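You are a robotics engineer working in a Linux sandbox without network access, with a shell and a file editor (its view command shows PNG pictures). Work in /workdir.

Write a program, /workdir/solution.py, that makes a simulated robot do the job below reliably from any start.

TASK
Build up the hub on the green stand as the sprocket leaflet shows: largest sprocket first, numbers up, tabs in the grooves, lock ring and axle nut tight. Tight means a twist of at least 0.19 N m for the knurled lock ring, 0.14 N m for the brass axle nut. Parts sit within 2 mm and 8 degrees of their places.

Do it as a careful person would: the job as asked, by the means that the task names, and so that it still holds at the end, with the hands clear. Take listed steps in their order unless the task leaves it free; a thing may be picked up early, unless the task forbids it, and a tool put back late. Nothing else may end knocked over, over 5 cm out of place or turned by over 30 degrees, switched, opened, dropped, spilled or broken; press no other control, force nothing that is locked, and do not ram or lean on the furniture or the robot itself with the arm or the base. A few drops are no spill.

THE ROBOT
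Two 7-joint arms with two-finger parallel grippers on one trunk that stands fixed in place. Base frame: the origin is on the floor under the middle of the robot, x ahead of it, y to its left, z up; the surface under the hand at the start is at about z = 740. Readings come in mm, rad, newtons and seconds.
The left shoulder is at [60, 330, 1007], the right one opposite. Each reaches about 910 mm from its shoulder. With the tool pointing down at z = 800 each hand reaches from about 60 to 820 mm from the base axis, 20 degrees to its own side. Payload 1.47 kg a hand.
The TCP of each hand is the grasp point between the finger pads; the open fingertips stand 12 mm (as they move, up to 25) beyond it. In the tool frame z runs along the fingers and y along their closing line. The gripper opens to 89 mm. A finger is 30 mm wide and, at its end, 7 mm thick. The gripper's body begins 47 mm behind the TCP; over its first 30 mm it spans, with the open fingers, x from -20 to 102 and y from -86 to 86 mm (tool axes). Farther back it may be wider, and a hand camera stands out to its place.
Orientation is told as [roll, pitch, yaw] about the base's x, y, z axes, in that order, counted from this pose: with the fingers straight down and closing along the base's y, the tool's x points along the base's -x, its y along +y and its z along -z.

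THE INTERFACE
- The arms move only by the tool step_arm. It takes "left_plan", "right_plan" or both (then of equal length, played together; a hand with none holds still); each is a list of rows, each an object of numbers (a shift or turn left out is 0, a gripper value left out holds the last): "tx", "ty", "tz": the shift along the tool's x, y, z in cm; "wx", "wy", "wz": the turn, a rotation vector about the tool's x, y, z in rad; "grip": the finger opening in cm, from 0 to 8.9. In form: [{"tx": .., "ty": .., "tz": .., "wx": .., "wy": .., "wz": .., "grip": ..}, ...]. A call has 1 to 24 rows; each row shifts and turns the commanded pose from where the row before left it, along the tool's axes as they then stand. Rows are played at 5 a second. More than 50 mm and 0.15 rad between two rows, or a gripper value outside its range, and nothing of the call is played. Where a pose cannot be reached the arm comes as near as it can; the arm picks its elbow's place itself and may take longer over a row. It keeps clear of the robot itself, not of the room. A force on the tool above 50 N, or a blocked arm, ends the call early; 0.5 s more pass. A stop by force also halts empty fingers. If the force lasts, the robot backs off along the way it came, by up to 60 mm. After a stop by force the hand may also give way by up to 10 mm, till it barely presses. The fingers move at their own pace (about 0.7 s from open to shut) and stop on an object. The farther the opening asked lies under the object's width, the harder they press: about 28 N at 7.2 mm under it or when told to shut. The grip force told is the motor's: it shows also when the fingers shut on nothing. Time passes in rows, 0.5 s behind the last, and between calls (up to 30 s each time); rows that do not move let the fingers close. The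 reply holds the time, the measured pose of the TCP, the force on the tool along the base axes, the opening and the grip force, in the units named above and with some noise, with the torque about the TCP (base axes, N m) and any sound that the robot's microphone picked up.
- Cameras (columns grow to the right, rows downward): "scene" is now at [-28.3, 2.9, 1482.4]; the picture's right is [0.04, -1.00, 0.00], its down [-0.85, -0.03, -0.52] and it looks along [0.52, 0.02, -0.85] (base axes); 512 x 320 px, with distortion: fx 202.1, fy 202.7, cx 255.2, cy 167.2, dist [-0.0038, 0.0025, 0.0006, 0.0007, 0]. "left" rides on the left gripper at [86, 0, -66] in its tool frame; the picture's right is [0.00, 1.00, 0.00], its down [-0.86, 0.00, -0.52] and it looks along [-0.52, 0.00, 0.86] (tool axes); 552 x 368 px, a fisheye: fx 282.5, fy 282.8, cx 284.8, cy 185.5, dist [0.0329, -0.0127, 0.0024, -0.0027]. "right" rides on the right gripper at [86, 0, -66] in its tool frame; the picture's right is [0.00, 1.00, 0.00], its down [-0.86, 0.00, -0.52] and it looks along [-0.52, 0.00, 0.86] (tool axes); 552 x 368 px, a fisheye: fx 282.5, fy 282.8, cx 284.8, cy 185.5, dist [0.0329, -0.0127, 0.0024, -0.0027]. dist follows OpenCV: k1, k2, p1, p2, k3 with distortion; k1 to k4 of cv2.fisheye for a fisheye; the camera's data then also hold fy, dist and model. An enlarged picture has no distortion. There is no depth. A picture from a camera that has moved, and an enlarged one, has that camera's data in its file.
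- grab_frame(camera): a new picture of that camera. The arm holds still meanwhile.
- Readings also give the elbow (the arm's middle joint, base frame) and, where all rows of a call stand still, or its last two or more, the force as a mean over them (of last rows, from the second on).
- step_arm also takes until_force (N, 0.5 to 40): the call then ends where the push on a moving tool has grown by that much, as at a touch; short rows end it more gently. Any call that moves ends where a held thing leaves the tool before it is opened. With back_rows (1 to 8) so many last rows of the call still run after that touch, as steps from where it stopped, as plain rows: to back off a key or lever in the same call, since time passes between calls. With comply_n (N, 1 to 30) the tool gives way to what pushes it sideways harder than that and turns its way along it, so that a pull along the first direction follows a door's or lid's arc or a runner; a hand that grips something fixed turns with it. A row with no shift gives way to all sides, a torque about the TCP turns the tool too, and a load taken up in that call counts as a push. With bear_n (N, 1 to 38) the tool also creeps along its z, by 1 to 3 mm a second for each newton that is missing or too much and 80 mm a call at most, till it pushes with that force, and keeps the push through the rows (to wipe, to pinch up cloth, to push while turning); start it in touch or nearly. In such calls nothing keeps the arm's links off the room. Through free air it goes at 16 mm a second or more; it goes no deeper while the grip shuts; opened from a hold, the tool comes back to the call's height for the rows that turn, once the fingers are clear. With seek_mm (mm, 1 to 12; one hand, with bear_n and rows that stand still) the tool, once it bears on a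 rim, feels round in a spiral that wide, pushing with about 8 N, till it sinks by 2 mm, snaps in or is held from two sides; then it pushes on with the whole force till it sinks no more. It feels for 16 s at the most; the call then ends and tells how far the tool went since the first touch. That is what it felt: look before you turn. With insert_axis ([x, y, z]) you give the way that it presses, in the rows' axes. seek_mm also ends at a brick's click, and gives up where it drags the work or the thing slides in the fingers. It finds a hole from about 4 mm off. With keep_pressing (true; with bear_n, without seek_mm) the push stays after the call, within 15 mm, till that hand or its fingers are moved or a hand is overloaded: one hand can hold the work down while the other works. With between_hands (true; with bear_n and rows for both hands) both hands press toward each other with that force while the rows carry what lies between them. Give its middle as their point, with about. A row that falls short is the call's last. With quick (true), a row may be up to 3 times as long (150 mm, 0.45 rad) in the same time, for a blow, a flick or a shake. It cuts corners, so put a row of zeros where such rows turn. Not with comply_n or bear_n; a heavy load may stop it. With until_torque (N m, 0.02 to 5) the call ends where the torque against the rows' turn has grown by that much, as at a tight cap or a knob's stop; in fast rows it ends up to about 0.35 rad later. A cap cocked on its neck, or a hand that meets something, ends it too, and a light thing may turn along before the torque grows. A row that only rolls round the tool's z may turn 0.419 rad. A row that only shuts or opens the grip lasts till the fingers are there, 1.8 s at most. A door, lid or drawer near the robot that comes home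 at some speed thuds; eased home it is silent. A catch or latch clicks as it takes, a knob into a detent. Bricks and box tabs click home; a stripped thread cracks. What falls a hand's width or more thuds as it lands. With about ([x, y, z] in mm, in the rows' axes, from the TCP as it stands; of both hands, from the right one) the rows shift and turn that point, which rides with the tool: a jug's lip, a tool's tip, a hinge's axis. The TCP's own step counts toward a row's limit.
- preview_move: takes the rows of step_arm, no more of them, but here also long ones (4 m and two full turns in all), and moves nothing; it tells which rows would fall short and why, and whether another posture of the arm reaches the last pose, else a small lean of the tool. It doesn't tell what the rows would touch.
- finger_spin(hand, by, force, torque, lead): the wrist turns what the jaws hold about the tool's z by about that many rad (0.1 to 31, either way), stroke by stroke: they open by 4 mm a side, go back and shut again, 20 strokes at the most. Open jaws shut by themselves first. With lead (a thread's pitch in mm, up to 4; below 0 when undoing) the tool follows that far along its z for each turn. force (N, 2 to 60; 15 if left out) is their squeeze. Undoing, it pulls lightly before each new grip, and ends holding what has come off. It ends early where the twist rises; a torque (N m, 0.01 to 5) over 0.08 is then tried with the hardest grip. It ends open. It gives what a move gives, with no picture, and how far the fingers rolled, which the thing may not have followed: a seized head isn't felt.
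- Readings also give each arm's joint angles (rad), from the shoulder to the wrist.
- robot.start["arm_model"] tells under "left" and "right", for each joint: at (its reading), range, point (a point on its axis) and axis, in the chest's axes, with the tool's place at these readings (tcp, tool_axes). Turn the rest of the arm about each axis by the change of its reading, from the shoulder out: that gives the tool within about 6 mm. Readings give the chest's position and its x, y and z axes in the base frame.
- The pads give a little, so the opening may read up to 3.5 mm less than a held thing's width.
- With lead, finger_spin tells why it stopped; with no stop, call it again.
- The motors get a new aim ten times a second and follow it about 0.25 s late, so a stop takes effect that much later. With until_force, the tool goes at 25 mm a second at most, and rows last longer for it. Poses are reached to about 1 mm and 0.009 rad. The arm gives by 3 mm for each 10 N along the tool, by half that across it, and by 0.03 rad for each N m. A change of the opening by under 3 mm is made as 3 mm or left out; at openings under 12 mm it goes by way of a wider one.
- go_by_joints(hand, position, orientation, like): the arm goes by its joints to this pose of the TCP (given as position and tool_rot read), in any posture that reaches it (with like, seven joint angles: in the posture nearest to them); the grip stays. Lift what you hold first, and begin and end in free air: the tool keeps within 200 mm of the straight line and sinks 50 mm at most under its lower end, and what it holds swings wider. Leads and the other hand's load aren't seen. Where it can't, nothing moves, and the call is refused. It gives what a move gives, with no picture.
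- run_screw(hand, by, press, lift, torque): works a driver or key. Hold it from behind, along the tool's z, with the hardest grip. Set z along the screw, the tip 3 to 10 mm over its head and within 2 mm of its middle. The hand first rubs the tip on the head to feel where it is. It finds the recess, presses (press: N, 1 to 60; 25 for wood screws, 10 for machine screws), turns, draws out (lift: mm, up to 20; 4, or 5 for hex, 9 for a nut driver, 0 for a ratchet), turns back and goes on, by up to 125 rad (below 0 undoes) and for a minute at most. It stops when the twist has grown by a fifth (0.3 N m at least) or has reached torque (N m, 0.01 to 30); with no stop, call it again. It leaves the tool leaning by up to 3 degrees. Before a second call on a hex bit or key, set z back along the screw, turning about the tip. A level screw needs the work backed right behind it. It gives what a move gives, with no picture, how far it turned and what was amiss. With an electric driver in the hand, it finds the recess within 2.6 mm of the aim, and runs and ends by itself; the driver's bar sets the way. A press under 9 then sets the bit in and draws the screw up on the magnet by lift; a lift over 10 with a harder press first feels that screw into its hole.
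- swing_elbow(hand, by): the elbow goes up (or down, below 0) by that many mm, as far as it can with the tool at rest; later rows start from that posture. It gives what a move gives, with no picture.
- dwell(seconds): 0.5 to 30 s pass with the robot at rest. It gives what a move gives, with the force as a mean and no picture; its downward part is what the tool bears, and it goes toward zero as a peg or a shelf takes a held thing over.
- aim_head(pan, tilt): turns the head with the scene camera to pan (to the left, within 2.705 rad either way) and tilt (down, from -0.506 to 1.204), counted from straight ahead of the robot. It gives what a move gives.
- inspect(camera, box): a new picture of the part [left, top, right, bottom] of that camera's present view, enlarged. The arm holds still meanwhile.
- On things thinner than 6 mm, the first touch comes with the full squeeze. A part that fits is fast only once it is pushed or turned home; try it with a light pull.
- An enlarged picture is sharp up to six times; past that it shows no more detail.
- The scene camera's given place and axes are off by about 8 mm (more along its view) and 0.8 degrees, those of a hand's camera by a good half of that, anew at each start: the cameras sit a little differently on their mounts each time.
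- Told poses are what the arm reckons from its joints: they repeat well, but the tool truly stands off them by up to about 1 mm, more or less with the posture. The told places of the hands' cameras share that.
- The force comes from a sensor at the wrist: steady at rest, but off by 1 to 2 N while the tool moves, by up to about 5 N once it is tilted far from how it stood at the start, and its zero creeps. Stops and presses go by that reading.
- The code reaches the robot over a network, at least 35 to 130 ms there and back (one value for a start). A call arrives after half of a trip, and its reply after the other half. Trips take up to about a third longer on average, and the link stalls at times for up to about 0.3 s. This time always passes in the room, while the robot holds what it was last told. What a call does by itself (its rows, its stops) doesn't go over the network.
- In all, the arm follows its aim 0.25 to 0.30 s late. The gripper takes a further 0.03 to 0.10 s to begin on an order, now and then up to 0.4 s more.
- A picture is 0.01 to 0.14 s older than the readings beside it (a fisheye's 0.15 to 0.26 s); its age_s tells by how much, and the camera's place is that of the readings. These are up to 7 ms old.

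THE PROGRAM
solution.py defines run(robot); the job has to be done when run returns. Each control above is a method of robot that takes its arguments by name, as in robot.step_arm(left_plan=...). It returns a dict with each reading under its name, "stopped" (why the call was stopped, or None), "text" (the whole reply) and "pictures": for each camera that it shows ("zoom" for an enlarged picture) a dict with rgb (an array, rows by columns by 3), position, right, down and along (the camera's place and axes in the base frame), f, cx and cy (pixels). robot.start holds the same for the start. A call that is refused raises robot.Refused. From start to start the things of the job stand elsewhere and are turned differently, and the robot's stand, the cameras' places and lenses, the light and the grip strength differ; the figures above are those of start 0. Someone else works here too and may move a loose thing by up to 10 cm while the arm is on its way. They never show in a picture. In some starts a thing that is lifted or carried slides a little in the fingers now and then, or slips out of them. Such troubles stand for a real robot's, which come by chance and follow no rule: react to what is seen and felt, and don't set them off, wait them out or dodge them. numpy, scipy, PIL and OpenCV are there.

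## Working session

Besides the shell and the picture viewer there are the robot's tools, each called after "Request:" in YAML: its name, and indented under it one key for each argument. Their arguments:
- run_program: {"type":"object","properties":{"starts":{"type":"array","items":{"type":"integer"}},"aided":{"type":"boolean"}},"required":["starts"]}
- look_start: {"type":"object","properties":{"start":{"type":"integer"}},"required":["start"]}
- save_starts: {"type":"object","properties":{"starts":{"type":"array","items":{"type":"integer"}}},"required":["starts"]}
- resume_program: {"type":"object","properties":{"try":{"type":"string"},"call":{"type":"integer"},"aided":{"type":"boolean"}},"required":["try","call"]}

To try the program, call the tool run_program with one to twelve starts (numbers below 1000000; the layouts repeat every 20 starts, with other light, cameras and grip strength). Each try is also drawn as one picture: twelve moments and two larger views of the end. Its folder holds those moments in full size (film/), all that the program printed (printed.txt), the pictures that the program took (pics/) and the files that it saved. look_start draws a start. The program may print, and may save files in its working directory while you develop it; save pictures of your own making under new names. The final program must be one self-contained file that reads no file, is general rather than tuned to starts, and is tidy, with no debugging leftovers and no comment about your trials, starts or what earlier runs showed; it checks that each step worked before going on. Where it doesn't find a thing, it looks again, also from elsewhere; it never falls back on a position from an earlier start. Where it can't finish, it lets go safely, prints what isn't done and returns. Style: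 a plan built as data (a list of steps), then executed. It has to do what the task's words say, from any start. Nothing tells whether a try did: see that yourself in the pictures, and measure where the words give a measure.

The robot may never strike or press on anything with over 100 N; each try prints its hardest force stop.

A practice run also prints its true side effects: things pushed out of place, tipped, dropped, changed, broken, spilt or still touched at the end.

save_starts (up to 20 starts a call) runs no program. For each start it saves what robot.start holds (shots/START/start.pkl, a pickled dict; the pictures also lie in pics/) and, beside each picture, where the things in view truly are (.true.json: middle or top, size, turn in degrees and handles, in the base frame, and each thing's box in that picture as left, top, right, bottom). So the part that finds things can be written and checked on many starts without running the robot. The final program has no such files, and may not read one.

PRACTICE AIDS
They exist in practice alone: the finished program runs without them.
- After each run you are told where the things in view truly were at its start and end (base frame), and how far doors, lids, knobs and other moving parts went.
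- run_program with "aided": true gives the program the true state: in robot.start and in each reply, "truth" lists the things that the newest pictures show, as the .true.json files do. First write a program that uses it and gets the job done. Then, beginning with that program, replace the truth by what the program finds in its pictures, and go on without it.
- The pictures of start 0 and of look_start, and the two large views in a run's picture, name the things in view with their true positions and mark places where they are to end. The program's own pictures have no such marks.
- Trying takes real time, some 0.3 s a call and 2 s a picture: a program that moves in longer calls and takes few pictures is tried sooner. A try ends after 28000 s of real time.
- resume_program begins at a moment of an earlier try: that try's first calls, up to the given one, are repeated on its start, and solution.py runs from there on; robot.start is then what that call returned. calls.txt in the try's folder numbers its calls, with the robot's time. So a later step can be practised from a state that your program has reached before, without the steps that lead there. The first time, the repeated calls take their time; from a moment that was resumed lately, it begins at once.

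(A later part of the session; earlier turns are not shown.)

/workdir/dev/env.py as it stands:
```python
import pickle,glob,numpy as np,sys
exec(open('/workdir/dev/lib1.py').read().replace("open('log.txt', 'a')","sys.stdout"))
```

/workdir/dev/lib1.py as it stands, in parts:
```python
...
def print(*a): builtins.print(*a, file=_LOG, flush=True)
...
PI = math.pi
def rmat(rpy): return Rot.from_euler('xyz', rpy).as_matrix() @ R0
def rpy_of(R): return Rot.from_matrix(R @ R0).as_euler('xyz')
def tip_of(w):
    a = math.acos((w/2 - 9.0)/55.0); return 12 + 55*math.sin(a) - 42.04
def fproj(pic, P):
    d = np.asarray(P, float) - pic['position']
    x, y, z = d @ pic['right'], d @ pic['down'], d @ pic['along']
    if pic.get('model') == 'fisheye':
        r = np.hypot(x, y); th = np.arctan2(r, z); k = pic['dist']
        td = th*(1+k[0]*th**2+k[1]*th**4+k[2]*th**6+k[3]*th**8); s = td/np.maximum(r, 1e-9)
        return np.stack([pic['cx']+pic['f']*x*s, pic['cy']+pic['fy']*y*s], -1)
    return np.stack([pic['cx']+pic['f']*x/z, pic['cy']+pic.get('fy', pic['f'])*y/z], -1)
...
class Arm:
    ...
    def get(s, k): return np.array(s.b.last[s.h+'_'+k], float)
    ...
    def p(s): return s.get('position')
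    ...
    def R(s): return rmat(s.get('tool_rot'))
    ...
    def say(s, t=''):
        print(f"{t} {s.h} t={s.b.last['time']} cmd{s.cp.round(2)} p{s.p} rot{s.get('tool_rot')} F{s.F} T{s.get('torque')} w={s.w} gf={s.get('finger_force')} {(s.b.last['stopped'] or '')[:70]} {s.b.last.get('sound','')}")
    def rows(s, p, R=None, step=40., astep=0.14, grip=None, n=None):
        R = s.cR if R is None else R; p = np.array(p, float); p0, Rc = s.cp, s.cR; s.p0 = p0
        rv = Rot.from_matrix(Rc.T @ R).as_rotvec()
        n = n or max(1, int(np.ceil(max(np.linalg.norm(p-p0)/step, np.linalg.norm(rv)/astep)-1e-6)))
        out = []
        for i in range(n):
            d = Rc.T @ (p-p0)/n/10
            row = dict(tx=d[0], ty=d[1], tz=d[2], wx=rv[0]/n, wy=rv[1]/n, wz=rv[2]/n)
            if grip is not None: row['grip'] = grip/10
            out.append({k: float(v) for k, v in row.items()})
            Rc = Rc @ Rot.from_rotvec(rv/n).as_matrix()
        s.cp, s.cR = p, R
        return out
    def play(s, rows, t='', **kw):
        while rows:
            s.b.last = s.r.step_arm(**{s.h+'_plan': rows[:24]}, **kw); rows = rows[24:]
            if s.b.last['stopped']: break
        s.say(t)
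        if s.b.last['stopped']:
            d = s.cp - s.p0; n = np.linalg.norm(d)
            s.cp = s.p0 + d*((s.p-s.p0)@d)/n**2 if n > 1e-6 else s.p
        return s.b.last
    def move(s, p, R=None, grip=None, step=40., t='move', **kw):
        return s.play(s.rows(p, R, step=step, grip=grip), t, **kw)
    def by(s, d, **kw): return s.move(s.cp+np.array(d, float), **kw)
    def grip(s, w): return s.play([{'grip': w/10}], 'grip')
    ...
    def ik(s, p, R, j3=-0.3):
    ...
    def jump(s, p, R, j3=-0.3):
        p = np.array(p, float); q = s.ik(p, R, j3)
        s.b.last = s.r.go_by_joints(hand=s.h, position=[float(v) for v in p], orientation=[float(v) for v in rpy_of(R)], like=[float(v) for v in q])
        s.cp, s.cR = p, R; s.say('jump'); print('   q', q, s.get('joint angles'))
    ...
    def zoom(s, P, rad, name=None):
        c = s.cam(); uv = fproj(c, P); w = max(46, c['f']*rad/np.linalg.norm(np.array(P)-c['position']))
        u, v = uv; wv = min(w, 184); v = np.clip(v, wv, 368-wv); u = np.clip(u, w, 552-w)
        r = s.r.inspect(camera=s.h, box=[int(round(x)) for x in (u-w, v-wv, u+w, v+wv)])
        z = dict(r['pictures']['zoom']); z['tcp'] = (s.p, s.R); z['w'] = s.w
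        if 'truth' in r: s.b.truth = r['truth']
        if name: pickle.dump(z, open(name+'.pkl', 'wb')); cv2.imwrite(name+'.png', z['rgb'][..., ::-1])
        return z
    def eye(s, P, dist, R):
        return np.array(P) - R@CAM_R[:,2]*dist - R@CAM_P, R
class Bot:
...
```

View /tmp/a.png

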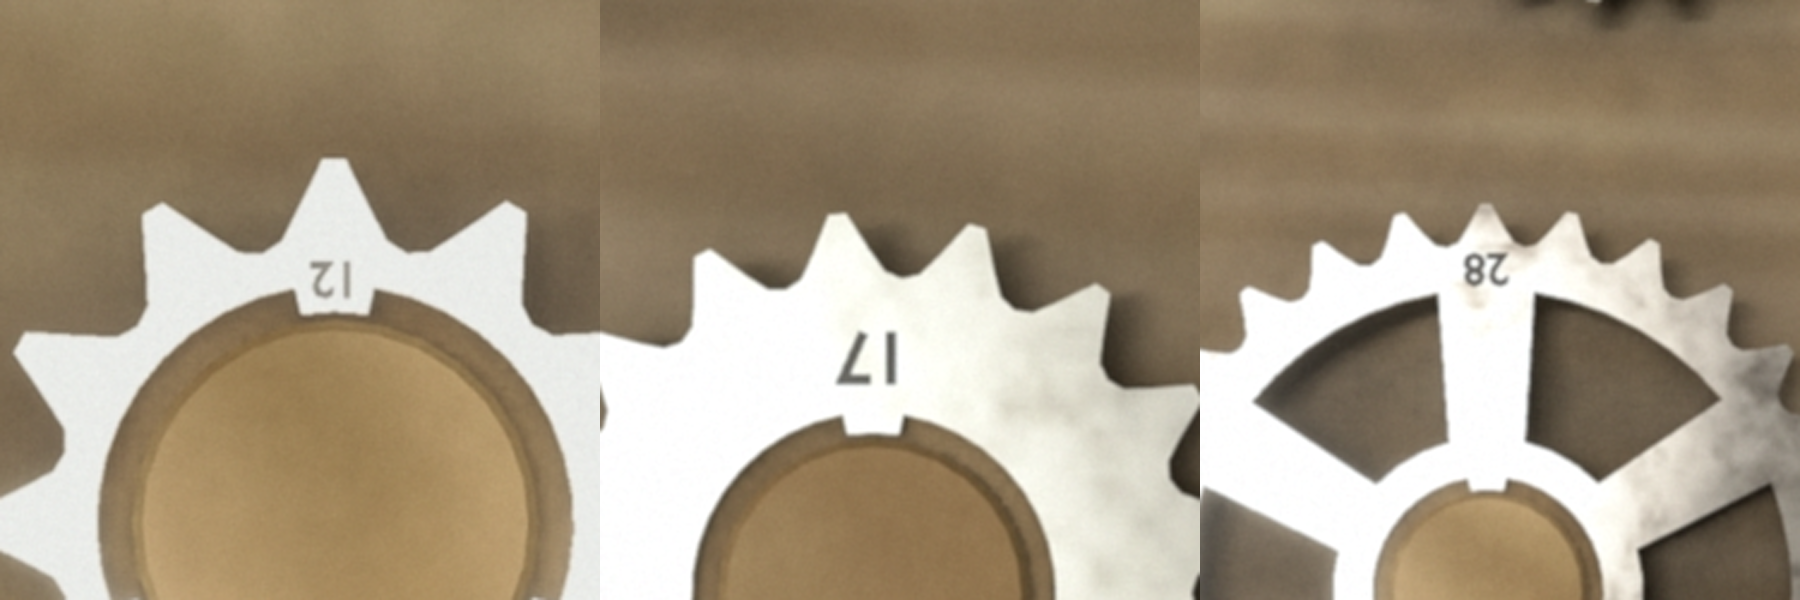

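```bash
cd /workdir; python3 - <<'EOF'
import pickle
st=pickle.load(open('shots/0/start.pkl','rb'))
for h in('left','right'): print(st['arm_model'][h]['range'], st['arm_model'][h].keys())
print({k:v for k,v in st['pictures']['left'].items() if k!='rgb'})
print({k:v for k,v in st['pictures']['scene'].items() if k!='rgb'})
st=pickle.load(open('shots/7/start.pkl','rb'))
print({k:v for k,v in st['pictures']['left'].items() if k!='rgb'})
print({k:v for k,v in st['pictures']['scene'].items() if k!='rgb'})
print(st.keys())
EOF
cat > dev/lib2.py <<'EOF'
exec(open('/dev/null').read())
EOF
python3 - <<'EOF'
s=open('/workdir/dev/lib1.py').read()
old=s[s.index("        out = []\n        for i in range(n):"):s.index("    def play(")]
new='''        out = []; Ra = Rc; pc = p0
        for i in range(1, n+1):
            d = np.round(Rc.T @ (p0+(p-p0)*i/n - pc), 1)
            w = np.round(Rot.from_matrix(Rc.T @ Ra @ Rot.from_rotvec(rv*i/n).as_matrix()).as_rotvec(), 3)
            row = dict(tx=d[0]/10, ty=d[1]/10, tz=d[2]/10, wx=w[0], wy=w[1], wz=w[2])
            if grip is not None: row['grip'] = grip/10
            out.append({k: float(v) for k, v in row.items()})
            pc = pc + Rc@d; Rc = Rc @ Rot.from_rotvec(w).as_matrix()
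        s.cp, s.cR = pc, Rc
        return out
'''
s=s.replace(old,new)
s=s.replace("r = s.r.inspect(camera=s.h, box=[int(round(x)) for x in (u-w, v-wv, u+w, v+wv)])","box=[int(round(x)) for x in (u-w, v-wv, u+w, v+wv)]; r = s.r.inspect(camera=s.h, box=box)")
s=s.replace("z['w'] = s.w","z['w'] = s.w; z['box'] = box; z['lens'] = s.b.lens[s.h]; z['P'] = np.array(P)")
s=s.replace("return s.play(s.rows(p, R, step=step, grip=grip), t, **kw)","return s.play(s.rows(p, R, step=step, grip=grip)+[{}]*rest, t, **kw)").replace("step=40., t='move', **kw)","step=40., t='move', rest=0, **kw)")
s=s.replace("p = np.array(p, float); q = s.ik(p, R, j3)","p = np.round(p, 1); R = rmat(np.round(rpy_of(R), 3)); q = s.ik(p, R, j3)")
s=s.replace("cmd{s.cp.round(2)} p{s.p} rot{s.get('tool_rot')}","p{s.p} e{(s.p-s.cp).round(1)} er{(1000*Rot.from_matrix(s.R@s.cR.T).as_rotvec()).round()}")
open('/workdir/dev/lib2.py','w').write(s)
EOF
cat > dev/e16.py <<'EOF'
def pinch(A, H, z, yaws):
    for yaw in yaws:
        Rm=rmat((0,0,np.radians(yaw)))
        A.move([*H,z+tip_of(35)],Rm,step=20); A.play([{'grip':3.8},{'grip':3.3},{},{}],'pinch')
        y=Rm[:2,1]; H = H + y*(A.p[:2]@y-H@y); print('  H',H)
        A.grip(60)
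    return H
def run(robot):
    b = Bot(robot); L, R = b.L, b.Rt
    for A,sg in ((R,-1),(L,1)): A.jump([280, 480*sg, 1020], rmat((0,0,sg*PI/2)))
    r=robot.grab_frame(camera='scene'); sc=r['pictures']['scene']; T={t['name']+str(i):t['centre'] for i,t in enumerate(r['truth'])}
    g=[v for k,v in T.items() if 'guard' in k][0]; D=np.array([g[0]-518,g[1]-270,0]); H=D+[435,-40,0]
    pickle.dump((sc,T,D,robot.start['pictures']['scene']),open('scene.pkl','wb'))
    for i,dx in enumerate((-120,150)):
        for j,dy in enumerate((330,0,-330)):
            u,v=fproj(sc,H+[dx,dy,760]); box=[int(u-56),int(v-35),int(u+56),int(v+35)]
            z=dict(robot.inspect(camera='scene',box=box)['pictures']['zoom']); z['box']=box; pickle.dump(z,open(f'sv{i}{j}.pkl','wb'))
    pin={}
    for A,sg in ((L,1),(R,-1)):
        V=rmat((0,0,sg*PI/2)); h=A.h
        A.move(H+[0,sg*60,980],V)
        for w in (89,30,60):
            A.play([{'grip':w/10},{},{}]); A.zoom(A.p+A.R@[0,0,tip_of(w)-8], 24+w*0.55, f'{h}_f{w}')
        A.move(H+[0,0,945],grip=89,rest=2); A.zoom(H+[0,0,865],45,f'{h}_hubv90')
        A.move(H+[0,0,945],rmat((0,0,sg*PI)),rest=2); A.zoom(H+[0,0,865],45,f'{h}_hubv180')
        pin[h]=pinch(A,H[:2],865,(180*sg,90*sg)); A.move(H+[0,0,960])
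        Rm=rmat((0,PI/4,sg*np.radians(120))); o=Rm@[-10,0,18.5]
        A.move(H+[0,0,935]-o,Rm,rest=2); A.zoom(H+[0,0,880],40,f'{h}_hubp')
        for n,C in ((('guard',(518,270)),('28',(522,120))) if sg>0 else (('24',(525,-340)),)):
            C=D+[*C,763]; A.move(C-o+[0,0,200]); A.move(C-o+[0,0,45],rest=2); A.zoom(C,72,f'{h}_{n}'); A.move(C-o+[0,0,200])
        lst=(('21',(360,265),55),('17',(395,139),50),('sp',(302,181),32),('peg',(385,55),30)) if sg>0 else (('19',(535,-210),52),('15',(435,-191),45),('12',(418,-286),40),('lock',(412,-378),32),('nut',(325,-395),25))
        for i,(n,C,rad) in enumerate(lst):
            C=D+[*C,763]; V=rmat((0,0,sg*PI/2)) if n!='peg' else rmat((0,0,PI))
            if i==0 or n=='peg': A.move([*C[:2],A.cp[2]],V,grip=89)
            A.move(C+[0,0,50],rest=2); A.zoom(C,rad,f'{h}_{n}')
            if n in('lock','nut','12'):
                A.move(*A.eye(C,150,rmat((0,0.543,-PI/2))),rest=2); A.zoom(C,rad,f'{h}_{n}top'); A.move(C+[0,0,50],V)
        A.move([*A.cp[:2],1000]); A.move([280,480*sg,1020],rmat((0,0,sg*PI/2)))
    pickle.dump(pin,open('pin.pkl','wb'))
EOF
cat dev/lib2.py dev/e16.py > solution.py
```

```text
[[-3.05433, 3.05433], [-2.02458, 2.05949], [-3.05433, 3.05433], [-0.05236, 3.15905], [-3.05433, 3.05433], [-1.65806, 3.10669], [-3.05433, 3.05433]] dict_keys(['at', 'range', 'point', 'axis', 'slides', 'tcp', 'tool_axes'])
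[[-3.05433, 3.05433], [-2.02458, 2.05949], [-3.05433, 3.05433], [-0.05236, 3.15905], [-3.05433, 3.05433], [-1.65806, 3.10669], [-3.05433, 3.05433]] dict_keys(['at', 'range', 'point', 'axis', 'slides', 'tcp', 'tool_axes'])
{'position': array([ 361.7,  223.2, 1084.5]), 'right': array([-0.0025,  1.    , -0.0024]), 'down': array([0.8562, 0.0034, 0.5167]), 'along': array([ 5.167e-01, -8.000e-04, -8.562e-01]), 'f': 282.5, 'cx': 284.8, 'cy': 185.5, 'fy': 282.8, 'dist': array([ 0.0329, -0.0127,  0.0024, -0.0027]), 'model': 'fisheye', 'age_s': 0.185}
{'position': array([ -28.3,    2.9, 1482.4]), 'right': array([ 0.04  , -0.9992,  0.    ]), 'down': array([-0.8523, -0.0341, -0.522 ]), 'along': array([ 0.5216,  0.0209, -0.8529]), 'f': 202.1, 'cx': 255.2, 'cy': 167.2, 'fy': 202.7, 'dist': array([-0.0038,  0.0025,  0.0006,  0.0007,  0.    ]), 'model': 'radial', 'age_s': 0.043}
{'position': array([ 335.7,  188.7, 1148.5]), 'right': array([ 1.2e-03,  1.0e+00, -7.0e-04]), 'down': array([ 8.555e-01, -6.000e-04,  5.178e-01]), 'along': array([ 0.5178, -0.0012, -0.8555]), 'f': 282.5, 'cx': 284.8, 'cy': 185.5, 'fy': 282.8, 'dist': array([ 0.0329, -0.0127,  0.0024, -0.0027]), 'model': 'fisheye', 'age_s': 0.215}
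{'position': array([ -29.1,   -4.3, 1481.6]), 'right': array([-0.0585, -0.9983,  0.    ]), 'down': array([-0.8571,  0.0502, -0.5127]), 'along': array([ 0.5119, -0.03  , -0.8585]), 'f': 272.2, 'cx': 255.2, 'cy': 167.2, 'fy': 273.0, 'dist': array([-0.0038,  0.0025,  0.0006,  0.0007,  0.    ]), 'model': 'radial', 'age_s': 0.039}
dict_keys(['stopped', 'text', 'time', 'left_position', 'left_tool_rot', 'left_wrist_force', 'left_torque', 'left_grip_width', 'left_finger_force', 'left_joint angles', 'left_elbow', 'right_position', 'right_tool_rot', 'right_wrist_force', 'right_torque', 'right_grip_width', 'right_finger_force', 'right_joint angles', 'right_elbow', 'chest position', 'chest axes', 'head pan, tilt', 'pictures', 'arm_model'])
```

Request:
run_program:
  starts: [0,1,4,5,6,8,10,12]
  aided: true

```text
start 0: the program ran to its end; ended at 117 s after 95 calls; force stops 0; side effects: none; picture: runs/019_start0/film.png
truly, at the start (base frame, mm): spoke guard middle [518.0, 270.0, 762.0], turned -90.0 degrees; twenty-eight-tooth sprocket middle [522.0, 120.0, 762.0], turned -90.0 degrees; spacer ring middle [302.0, 181.0, 760.0], turned -90.0 degrees; twenty-four-tooth sprocket middle [525.0, -340.0, 762.0], turned -90.0 degrees; spacer ring middle [308.0, 111.0, 760.0], turned -90.0 degrees; twenty-one-tooth sprocket middle [360.0, 265.0, 762.0], turned -90.0 degrees; spacer ring middle [308.0, 41.0, 760.0], turned -90.0 degrees; nineteen-tooth sprocket middle [535.0, -210.0, 762.0], turned -90.0 degrees; spacer ring middle [308.0, -123.0, 760.0], turned -90.0 degrees; seventeen-tooth sprocket middle [395.0, 139.0, 762.0], turned -90.0 degrees; spacer ring middle [315.0, -191.0, 760.0], turned -90.0 degrees; fifteen-tooth sprocket middle [435.0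, -191.0, 762.0], turned -90.0 degrees; spacer ring middle [318.0, -259.0, 760.0], turned -90.0 degrees; thirteen-tooth sprocket middle [312.0, -41.0, 762.0], turned -90.0 degrees; spacer ring middle [330.0, -327.0, 760.0], turned -90.0 degrees; twelve-tooth sprocket middle [418.0, -286.0, 762.0], turned -90.0 degrees
truly, at the end (base frame, mm): spoke guard middle [518.0, 270.0, 762.0], turned -90.0 degrees; twenty-eight-tooth sprocket middle [522.0, 120.0, 762.0], turned -90.0 degrees; spacer ring middle [302.0, 181.0, 760.0], turned -90.0 degrees; twenty-four-tooth sprocket middle [525.0, -340.0, 762.0], turned -90.0 degrees; spacer ring middle [308.0, 111.0, 760.0], turned -90.0 degrees; twenty-one-tooth sprocket middle [360.0, 265.0, 762.0], turned -90.0 degrees; spacer ring middle [308.0, 41.0, 760.0], turned -90.0 degrees; nineteen-tooth sprocket middle [535.0, -210.0, 762.0], turned -90.0 degrees; spacer ring middle [308.0, -123.0, 760.0], turned -90.0 degrees; seventeen-tooth sprocket middle [395.0, 139.0, 762.0], turned -90.0 degrees; spacer ring middle [315.0, -191.0, 760.0], turned -90.0 degrees; fifteen-tooth sprocket middle [435.0, -191.0, 762.0], turned -90.0 degrees; spacer ring middle [318.0, -259.0, 760.0], turned -90.0 degrees; thirteen-tooth sprocket middle [312.0, -41.0, 762.0], turned -90.0 degrees; spacer ring middle [330.0, -327.0, 760.0], turned -90.0 degrees; twelve-tooth sprocket middle [418.0, -286.0, 762.0], turned -90.0 degrees

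start 1: the program ran to its end; ended at 120 s after 95 calls; force stops 0; side effects: none; picture: runs/019_start1/film.png
truly, at the start (base frame, mm): spoke guard middle [468.0, 370.0, 762.0], turned -90.0 degrees; twenty-eight-tooth sprocket middle [472.0, 220.0, 762.0], turned -90.0 degrees; spacer ring middle [252.0, 281.0, 760.0], turned -90.0 degrees; twenty-four-tooth sprocket middle [475.0, -240.0, 762.0], turned -90.0 degrees; spacer ring middle [258.0, 211.0, 760.0], turned -90.0 degrees; twenty-one-tooth sprocket middle [310.0, 365.0, 762.0], turned -90.0 degrees; spacer ring middle [258.0, 141.0, 760.0], turned -90.0 degrees; nineteen-tooth sprocket middle [485.0, -110.0, 762.0], turned -90.0 degrees; spacer ring middle [258.0, -23.0, 760.0], turned -90.0 degrees; seventeen-tooth sprocket middle [345.0, 239.0, 762.0], turned -90.0 degrees; spacer ring middle [265.0, -91.0, 760.0], turned -90.0 degrees; fifteen-tooth sprocket middle [385.0, -91.0, 762.0], turned -90.0 degrees; spacer ring middle [268.0, -159.0, 760.0], turned -90.0 degrees; thirteen-tooth sprocket middle [262.0, 59.0, 762.0], turned -90.0 degrees; spacer ring middle [280.0, -227.0, 760.0], turned -90.0 degrees; twelve-tooth sprocket middle [368.0, -186.0, 762.0], turned -90.0 degrees
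truly, at the end (base frame, mm): spoke guard middle [468.0, 370.0, 762.0], turned -90.0 degrees; twenty-eight-tooth sprocket middle [472.0, 220.0, 762.0], turned -90.0 degrees; spacer ring middle [252.0, 281.0, 760.0], turned -90.0 degrees; twenty-four-tooth sprocket middle [475.0, -240.0, 762.0], turned -90.0 degrees; spacer ring middle [258.0, 211.0, 760.0], turned -90.0 degrees; twenty-one-tooth sprocket middle [310.0, 365.0, 762.0], turned -90.0 degrees; spacer ring middle [258.0, 141.0, 760.0], turned -90.0 degrees; nineteen-tooth sprocket middle [485.0, -110.0, 762.0], turned -90.0 degrees; spacer ring middle [258.0, -23.0, 760.0], turned -90.0 degrees; seventeen-tooth sprocket middle [345.0, 239.0, 762.0], turned -90.0 degrees; spacer ring middle [265.0, -91.0, 760.0], turned -90.0 degrees; fifteen-tooth sprocket middle [385.0, -91.0, 762.0], turned -90.0 degrees; spacer ring middle [268.0, -159.0, 760.0], turned -90.0 degrees; thirteen-tooth sprocket middle [262.0, 59.0, 762.0], turned -90.0 degrees; spacer ring middle [280.0, -227.0, 760.0], turned -90.0 degrees; twelve-tooth sprocket middle [368.0, -186.0, 762.0], turned -90.0 degrees

start 4: the program ran to its end; ended at 122 s after 95 calls; force stops 0; side effects: none; picture: runs/019_start4/film.png
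truly, at the start (base frame, mm): spoke guard middle [618.0, 370.0, 762.0], turned -90.0 degrees; twenty-eight-tooth sprocket middle [622.0, 220.0, 762.0], turned -90.0 degrees; spacer ring middle [402.0, 282.0, 760.0], turned -90.0 degrees; twenty-four-tooth sprocket middle [625.0, -240.0, 762.0], turned -90.0 degrees; spacer ring middle [408.0, 212.0, 760.0], turned -90.0 degrees; twenty-one-tooth sprocket middle [460.0, 365.0, 762.0], turned -90.0 degrees; spacer ring middle [408.0, 142.0, 760.0], turned -90.0 degrees; nineteen-tooth sprocket middle [635.0, -110.0, 762.0], turned -90.0 degrees; spacer ring middle [408.0, -22.0, 760.0], turned -90.0 degrees; seventeen-tooth sprocket middle [495.0, 239.0, 762.0], turned -90.0 degrees; spacer ring middle [415.0, -90.0, 760.0], turned -90.0 degrees; fifteen-tooth sprocket middle [535.0, -91.0, 762.0], turned -90.0 degrees; spacer ring middle [418.0, -158.0, 760.0], turned -90.0 degrees; thirteen-tooth sprocket middle [412.0, 59.0, 762.0], turned -90.0 degrees; spacer ring middle [430.0, -226.0, 760.0], turned -90.0 degrees; twelve-tooth sprocket middle [518.0, -186.0, 762.0], turned -90.0 degrees
truly, at the end (base frame, mm): spoke guard middle [618.0, 370.0, 762.0], turned -90.0 degrees; twenty-eight-tooth sprocket middle [622.0, 220.0, 762.0], turned -90.0 degrees; spacer ring middle [402.0, 282.0, 760.0], turned -90.0 degrees; twenty-four-tooth sprocket middle [625.0, -240.0, 762.0], turned -90.0 degrees; spacer ring middle [408.0, 212.0, 760.0], turned -90.0 degrees; twenty-one-tooth sprocket middle [460.0, 365.0, 762.0], turned -90.0 degrees; spacer ring middle [408.0, 142.0, 760.0], turned -90.0 degrees; nineteen-tooth sprocket middle [635.0, -110.0, 762.0], turned -90.0 degrees; spacer ring middle [408.0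, -22.0, 760.0], turned -90.0 degrees; seventeen-tooth sprocket middle [495.0, 239.0, 762.0], turned -90.0 degrees; spacer ring middle [415.0, -90.0, 760.0], turned -90.0 degrees; fifteen-tooth sprocket middle [535.0, -91.0, 762.0], turned -90.0 degrees; spacer ring middle [418.0, -158.0, 760.0], turned -90.0 degrees; thirteen-tooth sprocket middle [412.0, 59.0, 762.0], turned -90.0 degrees; spacer ring middle [430.0, -226.0, 760.0], turned -90.0 degrees; twelve-tooth sprocket middle [518.0, -186.0, 762.0], turned -90.0 degrees

start 5: the program ran to its end; ended at 118 s after 95 calls; force stops 0; side effects: none; picture: runs/019_start5/film.png
truly, at the start (base frame, mm): spoke guard middle [518.0, 220.0, 762.0], turned -90.0 degrees; twenty-eight-tooth sprocket middle [522.0, 70.0, 762.0], turned -90.0 degrees; spacer ring middle [302.0, 131.0, 760.0], turned -90.0 degrees; twenty-four-tooth sprocket middle [525.0, -390.0, 762.0], turned -90.0 degrees; spacer ring middle [308.0, 61.0, 760.0], turned -90.0 degrees; twenty-one-tooth sprocket middle [360.0, 215.0, 762.0], turned -90.0 degrees; spacer ring middle [308.0, -9.0, 760.0], turned -90.0 degrees; nineteen-tooth sprocket middle [535.0, -260.0, 762.0], turned -90.0 degrees; spacer ring middle [308.0, -173.0, 760.0], turned -90.0 degrees; seventeen-tooth sprocket middle [395.0, 89.0, 762.0], turned -90.0 degrees; spacer ring middle [315.0, -241.0, 760.0], turned -90.0 degrees; fifteen-tooth sprocket middle [435.0, -241.0, 762.0], turned -90.0 degrees; spacer ring middle [318.0, -309.0, 760.0], turned -90.0 degrees; thirteen-tooth sprocket middle [312.0, -91.0, 762.0], turned -90.0 degrees; spacer ring middle [330.0, -377.0, 760.0], turned -90.0 degrees; twelve-tooth sprocket middle [418.0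, -336.0, 762.0], turned -90.0 degrees
truly, at the end (base frame, mm): spoke guard middle [518.0, 220.0, 762.0], turned -90.0 degrees; twenty-eight-tooth sprocket middle [522.0, 70.0, 762.0], turned -90.0 degrees; spacer ring middle [302.0, 131.0, 760.0], turned -90.0 degrees; twenty-four-tooth sprocket middle [525.0, -390.0, 762.0], turned -90.0 degrees; spacer ring middle [308.0, 61.0, 760.0], turned -90.0 degrees; twenty-one-tooth sprocket middle [360.0, 215.0, 762.0], turned -90.0 degrees; spacer ring middle [308.0, -9.0, 760.0], turned -90.0 degrees; nineteen-tooth sprocket middle [535.0, -260.0, 762.0], turned -90.0 degrees; spacer ring middle [308.0, -173.0, 760.0], turned -90.0 degrees; seventeen-tooth sprocket middle [395.0, 89.0, 762.0], turned -90.0 degrees; spacer ring middle [315.0, -241.0, 760.0], turned -90.0 degrees; fifteen-tooth sprocket middle [435.0, -241.0, 762.0], turned -90.0 degrees; spacer ring middle [318.0, -309.0, 760.0], turned -90.0 degrees; thirteen-tooth sprocket middle [312.0, -91.0, 762.0], turned -90.0 degrees; spacer ring middle [330.0, -377.0, 760.0], turned -90.0 degrees; twelve-tooth sprocket middle [418.0, -336.0, 762.0], turned -90.0 degrees

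start 6: the program ran to its end; ended at 120 s after 95 calls; force stops 0; side effects: none; picture: runs/019_start6/film.png
truly, at the start (base frame, mm): spoke guard middle [568.0, 220.0, 762.0], turned -90.0 degrees; twenty-eight-tooth sprocket middle [572.0, 70.0, 762.0], turned -90.0 degrees; spacer ring middle [352.0, 131.0, 760.0], turned -90.0 degrees; twenty-four-tooth sprocket middle [575.0, -390.0, 762.0], turned -90.0 degrees; spacer ring middle [358.0, 61.0, 760.0], turned -90.0 degrees; twenty-one-tooth sprocket middle [410.0, 215.0, 762.0], turned -90.0 degrees; spacer ring middle [358.0, -9.0, 760.0], turned -90.0 degrees; nineteen-tooth sprocket middle [585.0, -260.0, 762.0], turned -90.0 degrees; spacer ring middle [358.0, -173.0, 760.0], turned -90.0 degrees; seventeen-tooth sprocket middle [445.0, 89.0, 762.0], turned -90.0 degrees; spacer ring middle [365.0, -240.0, 760.0], turned -90.0 degrees; fifteen-tooth sprocket middle [485.0, -241.0, 762.0], turned -90.0 degrees; spacer ring middle [368.0, -308.0, 760.0], turned -90.0 degrees; thirteen-tooth sprocket middle [362.0, -91.0, 762.0], turned -90.0 degrees; spacer ring middle [380.0, -376.0, 760.0], turned -90.0 degrees; twelve-tooth sprocket middle [468.0, -336.0, 762.0], turned -90.0 degrees
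truly, at the end (base frame, mm): spoke guard middle [568.0, 220.0, 762.0], turned -90.0 degrees; twenty-eight-tooth sprocket middle [572.0, 70.0, 762.0], turned -90.0 degrees; spacer ring middle [352.0, 131.0, 760.0], turned -90.0 degrees; twenty-four-tooth sprocket middle [575.0, -390.0, 762.0], turned -90.0 degrees; spacer ring middle [358.0, 61.0, 760.0], turned -90.0 degrees; twenty-one-tooth sprocket middle [410.0, 215.0, 762.0], turned -90.0 degrees; spacer ring middle [358.0, -9.0, 760.0], turned -90.0 degrees; nineteen-tooth sprocket middle [585.0, -260.0, 762.0], turned -90.0 degrees; spacer ring middle [358.0, -173.0, 760.0], turned -90.0 degrees; seventeen-tooth sprocket middle [445.0, 89.0, 762.0], turned -90.0 degrees; spacer ring middle [365.0, -240.0, 760.0], turned -90.0 degrees; fifteen-tooth sprocket middle [485.0, -241.0, 762.0], turned -90.0 degrees; spacer ring middle [368.0, -308.0, 760.0], turned -90.0 degrees; thirteen-tooth sprocket middle [362.0, -91.0, 762.0], turned -90.0 degrees; spacer ring middle [380.0, -376.0, 760.0], turned -90.0 degrees; twelve-tooth sprocket middle [468.0, -336.0, 762.0], turned -90.0 degrees

start 8: the program ran to its end; ended at 122 s after 95 calls; force stops 0; side effects: none; picture: runs/019_start8/film.png
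truly, at the start (base frame, mm): spoke guard middle [518.0, 370.0, 762.0], turned -90.0 degrees; twenty-eight-tooth sprocket middle [522.0, 220.0, 762.0], turned -90.0 degrees; spacer ring middle [302.0, 281.0, 760.0], turned -90.0 degrees; twenty-four-tooth sprocket middle [525.0, -240.0, 762.0], turned -90.0 degrees; spacer ring middle [308.0, 211.0, 760.0], turned -90.0 degrees; twenty-one-tooth sprocket middle [360.0, 365.0, 762.0], turned -90.0 degrees; spacer ring middle [308.0, 141.0, 760.0], turned -90.0 degrees; nineteen-tooth sprocket middle [535.0, -110.0, 762.0], turned -90.0 degrees; spacer ring middle [308.0, -23.0, 760.0], turned -90.0 degrees; seventeen-tooth sprocket middle [395.0, 239.0, 762.0], turned -90.0 degrees; spacer ring middle [315.0, -91.0, 760.0], turned -90.0 degrees; fifteen-tooth sprocket middle [435.0, -91.0, 762.0], turned -90.0 degrees; spacer ring middle [318.0, -159.0, 760.0], turned -90.0 degrees; thirteen-tooth sprocket middle [312.0, 59.0, 762.0], turned -90.0 degrees; spacer ring middle [330.0, -227.0, 760.0], turned -90.0 degrees; twelve-tooth sprocket middle [418.0, -186.0, 762.0], turned -90.0 degrees
truly, at the end (base frame, mm): spoke guard middle [518.0, 370.0, 762.0], turned -90.0 degrees; twenty-eight-tooth sprocket middle [522.0, 220.0, 762.0], turned -90.0 degrees; spacer ring middle [302.0, 281.0, 760.0], turned -90.0 degrees; twenty-four-tooth sprocket middle [525.0, -240.0, 762.0], turned -90.0 degrees; spacer ring middle [308.0, 211.0, 760.0], turned -90.0 degrees; twenty-one-tooth sprocket middle [360.0, 365.0, 762.0], turned -90.0 degrees; spacer ring middle [308.0, 141.0, 760.0], turned -90.0 degrees; nineteen-tooth sprocket middle [535.0, -110.0, 762.0], turned -90.0 degrees; spacer ring middle [308.0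, -23.0, 760.0], turned -90.0 degrees; seventeen-tooth sprocket middle [395.0, 239.0, 762.0], turned -90.0 degrees; spacer ring middle [315.0, -91.0, 760.0], turned -90.0 degrees; fifteen-tooth sprocket middle [435.0, -91.0, 762.0], turned -90.0 degrees; spacer ring middle [318.0, -159.0, 760.0], turned -90.0 degrees; thirteen-tooth sprocket middle [312.0, 59.0, 762.0], turned -90.0 degrees; spacer ring middle [330.0, -227.0, 760.0], turned -90.0 degrees; twelve-tooth sprocket middle [418.0, -186.0, 762.0], turned -90.0 degrees

start 10: the program ran to its end; ended at 121 s after 95 calls; force stops 0; side effects: none; picture: runs/019_start10/film.png
truly, at the start (base frame, mm): spoke guard middle [468.0, 270.0, 762.0], turned -90.0 degrees; twenty-eight-tooth sprocket middle [472.0, 120.0, 762.0], turned -90.0 degrees; spacer ring middle [252.0, 181.0, 760.0], turned -90.0 degrees; twenty-four-tooth sprocket middle [475.0, -340.0, 762.0], turned -90.0 degrees; spacer ring middle [258.0, 111.0, 760.0], turned -90.0 degrees; twenty-one-tooth sprocket middle [310.0, 265.0, 762.0], turned -90.0 degrees; spacer ring middle [258.0, 41.0, 760.0], turned -90.0 degrees; nineteen-tooth sprocket middle [485.0, -210.0, 762.0], turned -90.0 degrees; spacer ring middle [258.0, -123.0, 760.0], turned -90.0 degrees; seventeen-tooth sprocket middle [345.0, 139.0, 762.0], turned -90.0 degrees; spacer ring middle [265.0, -191.0, 760.0], turned -90.0 degrees; fifteen-tooth sprocket middle [385.0, -191.0, 762.0], turned -90.0 degrees; spacer ring middle [268.0, -259.0, 760.0], turned -90.0 degrees; thirteen-tooth sprocket middle [262.0, -41.0, 762.0], turned -90.0 degrees; spacer ring middle [280.0, -327.0, 760.0], turned -90.0 degrees; twelve-tooth sprocket middle [368.0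, -286.0, 762.0], turned -90.0 degrees
truly, at the end (base frame, mm): spoke guard middle [468.0, 270.0, 762.0], turned -90.0 degrees; twenty-eight-tooth sprocket middle [472.0, 120.0, 762.0], turned -90.0 degrees; spacer ring middle [252.0, 181.0, 760.0], turned -90.0 degrees; twenty-four-tooth sprocket middle [475.0, -340.0, 762.0], turned -90.0 degrees; spacer ring middle [258.0, 111.0, 760.0], turned -90.0 degrees; twenty-one-tooth sprocket middle [310.0, 265.0, 762.0], turned -90.0 degrees; spacer ring middle [258.0, 41.0, 760.0], turned -90.0 degrees; nineteen-tooth sprocket middle [485.0, -210.0, 762.0], turned -90.0 degrees; spacer ring middle [258.0, -123.0, 760.0], turned -90.0 degrees; seventeen-tooth sprocket middle [345.0, 139.0, 762.0], turned -90.0 degrees; spacer ring middle [265.0, -191.0, 760.0], turned -90.0 degrees; fifteen-tooth sprocket middle [385.0, -191.0, 762.0], turned -90.0 degrees; spacer ring middle [268.0, -259.0, 760.0], turned -90.0 degrees; thirteen-tooth sprocket middle [262.0, -41.0, 762.0], turned -90.0 degrees; spacer ring middle [280.0, -327.0, 760.0], turned -90.0 degrees; twelve-tooth sprocket middle [368.0, -286.0, 762.0], turned -90.0 degrees

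start 12: the program ran to its end; ended at 130 s after 95 calls; force stops 0; side effects: none; picture: runs/019_start12/film.png
truly, at the start (base frame, mm): spoke guard middle [618.0, 220.0, 762.0], turned -90.0 degrees; twenty-eight-tooth sprocket middle [622.0, 70.0, 762.0], turned -90.0 degrees; spacer ring middle [402.0, 132.0, 760.0], turned -90.0 degrees; twenty-four-tooth sprocket middle [625.0, -390.0, 762.0], turned -90.0 degrees; spacer ring middle [408.0, 62.0, 760.0], turned -90.0 degrees; twenty-one-tooth sprocket middle [460.0, 215.0, 762.0], turned -90.0 degrees; spacer ring middle [408.0, -8.0, 760.0], turned -90.0 degrees; nineteen-tooth sprocket middle [635.0, -260.0, 762.0], turned -90.0 degrees; spacer ring middle [408.0, -172.0, 760.0], turned -90.0 degrees; seventeen-tooth sprocket middle [495.0, 89.0, 762.0], turned -90.0 degrees; spacer ring middle [415.0, -240.0, 760.0], turned -90.0 degrees; fifteen-tooth sprocket middle [535.0, -241.0, 762.0], turned -90.0 degrees; spacer ring middle [418.0, -308.0, 760.0], turned -90.0 degrees; thirteen-tooth sprocket middle [412.0, -91.0, 762.0], turned -90.0 degrees; spacer ring middle [430.0, -376.0, 760.0], turned -90.0 degrees; twelve-tooth sprocket middle [518.0, -336.0, 762.0], turned -90.0 degrees
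truly, at the end (base frame, mm): spoke guard middle [618.0, 220.0, 762.0], turned -90.0 degrees; twenty-eight-tooth sprocket middle [622.0, 70.0, 762.0], turned -90.0 degrees; spacer ring middle [402.0, 132.0, 760.0], turned -90.0 degrees; twenty-four-tooth sprocket middle [625.0, -390.0, 762.0], turned -90.0 degrees; spacer ring middle [408.0, 62.0, 760.0], turned -90.0 degrees; twenty-one-tooth sprocket middle [460.0, 215.0, 762.0], turned -90.0 degrees; spacer ring middle [408.0, -8.0, 760.0], turned -90.0 degrees; nineteen-tooth sprocket middle [635.0, -260.0, 762.0], turned -90.0 degrees; spacer ring middle [408.0, -172.0, 760.0], turned -90.0 degrees; seventeen-tooth sprocket middle [495.0, 89.0, 762.0], turned -90.0 degrees; spacer ring middle [415.0, -240.0, 760.0], turned -90.0 degrees; fifteen-tooth sprocket middle [535.0, -241.0, 762.0], turned -90.0 degrees; spacer ring middle [418.0, -308.0, 760.0], turned -90.0 degrees; thirteen-tooth sprocket middle [412.0, -91.0, 762.0], turned -90.0 degrees; spacer ring middle [430.0, -376.0, 760.0], turned -90.0 degrees; twelve-tooth sprocket middle [518.0, -336.0, 762.0], turned -90.0 degrees
```

```bash
cd /workdir; ls runs | tail -8; cut -c1-170 runs/019_start1/log.txt | head -70
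```

```text
019_start0
019_start1
019_start10
019_start12
019_start4
019_start5
019_start6
019_start8
jump right t=2.6 p[ 280.8 -480.1 1020.1] e[ 0.8 -0.1  0.1] er[-0.  4.  2.] F[-0.2  0.1  0.2] T[-0.01 -0.03 -0.01] w=88.9 gf=0.1  
   q [-0.183 -0.79  -0.3    2.508 -0.215  1.405 -1.932] [-0.166 -0.787 -0.311  2.505 -0.223  1.408 -1.923]
jump left t=8.3 p[ 280.1  479.6 1019.7] e[ 0.1 -0.4 -0.3] er[ 0.  0. -2.] F[ 0.3  0.1 -0.2] T[-0.01  0.04  0.  ] w=88.9 gf=0.0  
   q [-0.184 -0.79  -0.3    2.508 -0.214  1.405 -1.933] [-0.147 -0.799 -0.325  2.508 -0.234  1.41  -1.911]
move left t=11.3 p[385.3 119.8 979.8] e[ 0.3 -0.2 -0.2] er[ 2.  1. -2.] F[-0.3  0.2 -0.2] T[-0.04 -0.04 -0.01] w=88.9 gf=0.1  
 left t=12.5 p[385.2 119.8 979.8] e[ 0.2 -0.2 -0.2] er[0. 0. 0.] F[-0.3 -0.2 -0.2] T[ 0.03 -0.03  0.  ] w=88.9 gf=0.1  
 left t=14.1 p[385.2 119.8 979.8] e[ 0.2 -0.2 -0.2] er[0. 0. 0.] F[-0.5  0.  -0.3] T[ 0.   -0.08  0.  ] w=30.1 gf=0.1  
 left t=15.5 p[385.2 119.8 979.8] e[ 0.2 -0.2 -0.2] er[0. 0. 0.] F[-0.3 -0.1 -0.2] T[ 0.01 -0.04  0.  ] w=59.8 gf=0.1  
move left t=17.0 p[384.4  59.6 944.5] e[-0.6 -0.4 -0.5] er[ 0.  0. -2.] F[ 0.1 -0.2  0. ] T[0.03 0.01 0.  ] w=88.9 gf=0.1  
move left t=20.4 p[384.7  59.9 944.6] e[-0.3 -0.1 -0.4] er[-2.  3. -2.] F[-0.2  0.2  0.1] T[-0.04 -0.02  0.  ] w=88.9 gf=0.0  
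move left t=21.6 p[384.3  59.2 889.2] e[-0.7 -0.8 -0.1] er[-2.  3. -4.] F[-0.1  0.   0.4] T[ 0.   -0.02  0.  ] w=88.9 gf=0.0  
pinch left t=23.9 p[385.3  59.7 889.3] e[ 0.3 -0.3  0. ] er[-2.  3. -2.] F[-0.1 -0.1 -0.2] T[-0.1  -0.01 -0.03] w=34.3 gf=16.5  
  H [385.   59.7]
grip left t=24.9 p[385.3  59.7 889.3] e[ 0.3 -0.3  0. ] er[-2.  3. -2.] F[ 0.   0.  -0.3] T[0. 0. 0.] w=60.5 gf=0.0  
move left t=27.9 p[385.2  59.6 889.3] e[ 0.2 -0.1  0. ] er[ 2. -0. -2.] F[-0.2  0.  -0.1] T[-0.01 -0.03  0.  ] w=60.5 gf=0.1  
pinch left t=29.8 p[385.1  59.6 889.3] e[ 0.1 -0.1  0. ] er[ 2. -0. -2.] F[ 0.2 -0.1  0.2] T[-0.02 -0.09  0.01] w=33.9 gf=16.7  
  H [385.1  59.7]
grip left t=30.8 p[385.1  59.6 889.3] e[ 0.1 -0.1  0. ] er[ 2. -0. -2.] F[0. 0. 0.] T[ 0.   -0.01  0.  ] w=59.8 gf=0.0  
move left t=31.8 p[384.4  60.1 959.9] e[-0.6  0.1 -0.1] er[ 2. -0. -2.] F[ 0.  -0.1 -0.1] T[0. 0. 0.] w=59.8 gf=0.0  
move left t=34.1 p[381.7  65.3 955.6] e[-0.3  0.   0.5] er[-2.  0. -4.] F[ 1.5  0.2 -0.1] T[-0.03  0.14 -0.13] w=59.8 gf=0.1  
move left t=36.6 p[464.5 375.8 983.5] e[-0.5  0.6  0.3] er[-4. -1. -5.] F[ 1.7 -0.1 -0.1] T[ 0.    0.16 -0.13] w=59.8 gf=0.0  
move left t=38.3 p[465.1 375.3 828. ] e[ 0.1  0.2 -0.1] er[-2. -0. -2.] F[ 1.5  0.1 -0.1] T[-0.02  0.13 -0.12] w=59.8 gf=0.0  
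move left t=39.8 p[464.9 374.8 983. ] e[-0.1 -0.4 -0.2] er[ 2. -1.  1.] F[ 1.1  0.1 -0.2] T[-0.03  0.1  -0.11] w=59.8 gf=0.2  
move left t=41.1 p[468.8 225.4 983.5] e[-0.2  0.1  0.3] er[ 2. -1.  1.] F[1.  0.2 0.1] T[-0.01  0.1  -0.09] w=59.8 gf=0.0  
move left t=42.9 p[468.8 225.2 827.9] e[-0.1 -0.  -0.3] er[ 1. -1. -1.] F[ 1.4  0.  -0.1] T[ 0.    0.14 -0.12] w=59.8 gf=0.1  
move left t=44.3 p[468.7 225.5 983.1] e[-0.3  0.2 -0.1] er[ 2. -1.  0.] F[1.  0.2 0.1] T[-0.02  0.11 -0.1 ] w=59.8 gf=0.1  
move left t=46.3 p[309.7 366.2 983.2] e[-0.3  1.2  0. ] er[-2. -4.  3.] F[-0.1  0.3  0. ] T[-0.04  0.01 -0.01] w=88.9 gf=0.0  
move left t=48.3 p[309.5 365.1 813. ] e[-0.5  0.1  0. ] er[-2. -2.  1.] F[-0.4  0.2 -0.1] T[-0.02 -0.07  0.  ] w=88.9 gf=0.0  
move left t=50.1 p[344.6 238.7 812.5] e[-0.4 -0.3 -0.5] er[-2. -2.  1.] F[-0.2  0.1  0.1] T[-0.01 -0.03  0.  ] w=88.9 gf=0.0  
move left t=51.7 p[251.6 281.2 812.6] e[-0.4  0.2 -0.4] er[-2. -2.  1.] F[ 0.4  0.  -0.1] T[0.   0.06 0.  ] w=88.9 gf=0.1  
move left t=54.8 p[335.  154.8 812.8] e[-0.  -0.2 -0.2] er[1. 5. 5.] F[ 0.2 -0.2 -0.3] T[ 0.01  0.02 -0.01] w=88.9 gf=0.1  
move left t=55.9 p[335.3 155.  812.7] e[ 0.3 -0.  -0.3] er[0. 3. 3.] F[-0.2  0.   0. ] T[-0.01 -0.03  0.  ] w=88.9 gf=0.1  
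move left t=57.5 p[335.3 155.1 999.6] e[ 0.3  0.1 -0.4] er[-2.  0.  1.] F[ 0.1 -0.1 -0.5] T[ 0.01  0.03 -0.01] w=88.9 gf=0.1  
move left t=60.7 p[ 279.4  479.9 1020.2] e[-0.6 -0.1  0.2] er[0. 2. 0.] F[-0.3  0.  -0.1] T[-0.01 -0.05  0.  ] w=88.9 gf=0.0  
move right t=64.6 p[385.6  -1.4 980. ] e[ 0.6 -1.4  0. ] er[-2. -2.  0.] F[-0.5 -0.5  0.3] T[ 0.08 -0.06  0.  ] w=88.9 gf=0.0  
 right t=66.6 p[385.4  -0.2 979.9] e[ 0.4 -0.2 -0.1] er[-3.  0.  0.] F[-0.6 -0.4  0.2] T[ 0.05 -0.09  0.  ] w=88.9 gf=0.1  
 right t=68.2 p[385.5  -0.2 979.9] e[ 0.5 -0.2 -0.1] er[-3.  0.  0.] F[-0.6 -0.4  0.3] T[ 0.06 -0.08 -0.01] w=30.1 gf=0.0  
 right t=69.8 p[385.5  -0.2 979.9] e[ 0.5 -0.2 -0.1] er[-3.  0.  0.] F[-0.7 -0.3  0.4] T[ 0.05 -0.09  0.  ] w=59.5 gf=0.0  
move right t=71.3 p[385.3  60.2 945.3] e[0.3 0.2 0.3] er[-3.  0.  0.] F[-0.6 -0.2  0.2] T[ 0.03 -0.08  0.  ] w=88.9 gf=0.1  
move right t=74.7 p[385.5  59.9 945.2] e[ 0.5 -0.1  0.2] er[-2. -2.  2.] F[-0.4 -0.3  0.4] T[ 0.05 -0.06 -0.01] w=88.9 gf=0.1  
move right t=76.0 p[385.2  60.3 888.8] e[ 0.2  0.3 -0.5] er[-4. -0.  2.] F[-0.7 -0.6  0.2] T[ 0.09 -0.08  0.  ] w=88.9 gf=0.0  
pinch right t=78.2 p[384.8  59.8 889.3] e[-0.2 -0.2  0. ] er[-4. -0.  2.] F[-0.4 -0.2  0.4] T[ 0.1  -0.06  0.  ] w=34.3 gf=16.4  
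  H [385.   59.8]
grip right t=79.2 p[384.8  59.9 889.3] e[-0.2 -0.1  0. ] er[-4. -0.  2.] F[-0.6 -0.3  0.4] T[ 0.04 -0.09  0.  ] w=60.5 gf=0.1  
move right t=82.2 p[384.5  60.  888.9] e[-0.5  0.2 -0.4] er[-2. -3.  4.] F[-0.7 -0.5  0.1] T[ 0.08 -0.09  0.  ] w=60.5 gf=0.1  
pinch right t=84.3 p[385.6  59.8 889.5] e[0.6 0.  0.2] er[ 0. -2.  2.] F[1.8 1.  0.2] T[ 0.   -0.07  0.05] w=33.9 gf=16.2  
  H [385.6  59.8]
grip right t=85.3 p[384.6  59.6 889.4] e[-0.4 -0.2  0.1] er[ 0. -3.  2.] F[-0.7 -0.2  0.4] T[ 0.05 -0.08  0.  ] w=59.8 gf=0.0  
move right t=86.3 p[384.7  59.6 959.4] e[-0.3 -0.4 -0.6] er[ 0. -3.  2.] F[-0.5 -0.3  0.2] T[ 0.05 -0.08  0.  ] w=59.8 gf=0.1  
move right t=88.7 p[381.9  55.2 955.4] e[-0.1  0.4  0.2] er[ 4. -3. -2.] F[-0.7 -0.3  0.2] T[ 0.07 -0.09 -0.02] w=59.8 gf=0.1  
move right t=91.7 p[ 471.7 -244.2  983.6] e[-0.3  1.   0.4] er[ 3. -4. -2.] F[-0.3 -0.2  0.3] T[ 0.05 -0.04  0.01] w=59.8 gf=0.0  
move right t=94.2 p[ 471.9 -245.   828.4] e[-0.1  0.2  0.2] er[ 0.  1. -2.] F[-0.7  0.   0.3] T[ 0.03 -0.08 -0.05] w=59.8 gf=0.1  
move right t=95.7 p[ 471.3 -245.7  983.4] e[-0.7 -0.5  0.2] er[ 0.  1. -2.] F[-0.5  0.   0.4] T[ 0.03 -0.06 -0.02] w=59.8 gf=0.1  
move right t=97.8 p[ 484.7 -109.7  983. ] e[-0.3  0.3 -0.3] er[-0.  2. -0.] F[-0.9 -0.3  0.2] T[ 0.04 -0.13 -0.01] w=88.9 gf=0.0  
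move right t=99.8 p[ 484.8 -110.   812.9] e[-0.2 -0.  -0.1] er[-0.  0. -1.] F[-0.7 -0.3  0.1] T[ 0.05 -0.1   0.01] w=88.9 gf=0.1  
move right t=101.4 p[385.2 -91.5 813.5] e[ 0.2 -0.5  0.5] er[-0.  0. -1.] F[-1.1 -0.4 -0.1] T[ 0.07 -0.14  0.  ] w=88.9 gf=0.1  
move right t=103.1 p[ 367.8 -186.   813.4] e[-0.2 -0.   0.4] er[-0. -2. -2.] F[-0.6 -0.3  0.1] T[ 0.05 -0.07 -0.01] w=88.9 gf=0.1  
move right t=104.9 p[ 368.1 -225.9  812.1] e[ 0.1 -0.5  0.1] er[-2.  0. -0.] F[-0.7  0.1  0.1] T[ 0.01 -0.1  -0.04] w=88.9 gf=0.1  
move right t=106.4 p[ 368.1 -186.   813.1] e[ 0.1 -0.   0.1] er[-0.  2. -0.] F[-0.6 -0.7  0.1] T[ 0.1  -0.08  0.  ] w=88.9 gf=0.1  
move right t=108.0 p[ 361.8 -278.   813.1] e[-0.2 -0.   0.1] er[ 2.  0. -0.] F[-0.3 -0.3  0.2] T[ 0.06 -0.03  0.  ] w=88.9 gf=0.0  
move right t=109.8 p[ 362.2 -318.   812.2] e[ 0.2 -0.5  0.2] er[-0. -3.  0.] F[-0.7  0.3  0.3] T[-0.04 -0.1  -0.04] w=88.9 gf=0.0  
move right t=111.2 p[ 362.6 -278.4  813.7] e[ 0.6 -0.4  0.7] er[-2.  1. -0.] F[-0.6 -0.2 -0.1] T[ 0.04 -0.08  0.  ] w=88.9 gf=0.1  
move right t=112.8 p[ 275.1 -295.4  812.3] e[ 0.1 -0.4 -0.7] er[ 2.  2. -0.] F[-0.5 -0.2 -0.1] T[ 0.05 -0.06  0.  ] w=88.9 gf=0.0  
move right t=114.7 p[ 275.6 -334.9  812.5] e[ 0.6 -0.4  0.4] er[-0. -2.  3.] F[-0.5  0.   0.1] T[ 0.03 -0.07 -0.03] w=88.9 gf=0.1  
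move right t=116.1 p[ 274.7 -295.6  813.2] e[-0.3 -0.6  0.2] er[-4.  0. -0.] F[-0.6 -0.3  0. ] T[ 0.05 -0.08  0.  ] w=88.9 gf=0.1  
move right t=117.6 p[ 274.5 -294.8 1000. ] e[-0.5  0.2 -0. ] er[ 2. -2.  2.] F[-0.7 -0.4  0. ] T[ 0.07 -0.09  0.  ] w=88.9 gf=0.1  
move right t=120.0 p[ 280.9 -479.5 1020.1] e[0.9 0.5 0.1] er[2. 0. 2.] F[-0.8 -0.1 -0.1] T[ 0.02 -0.12  0.  ] w=88.9 gf=0.1  
```

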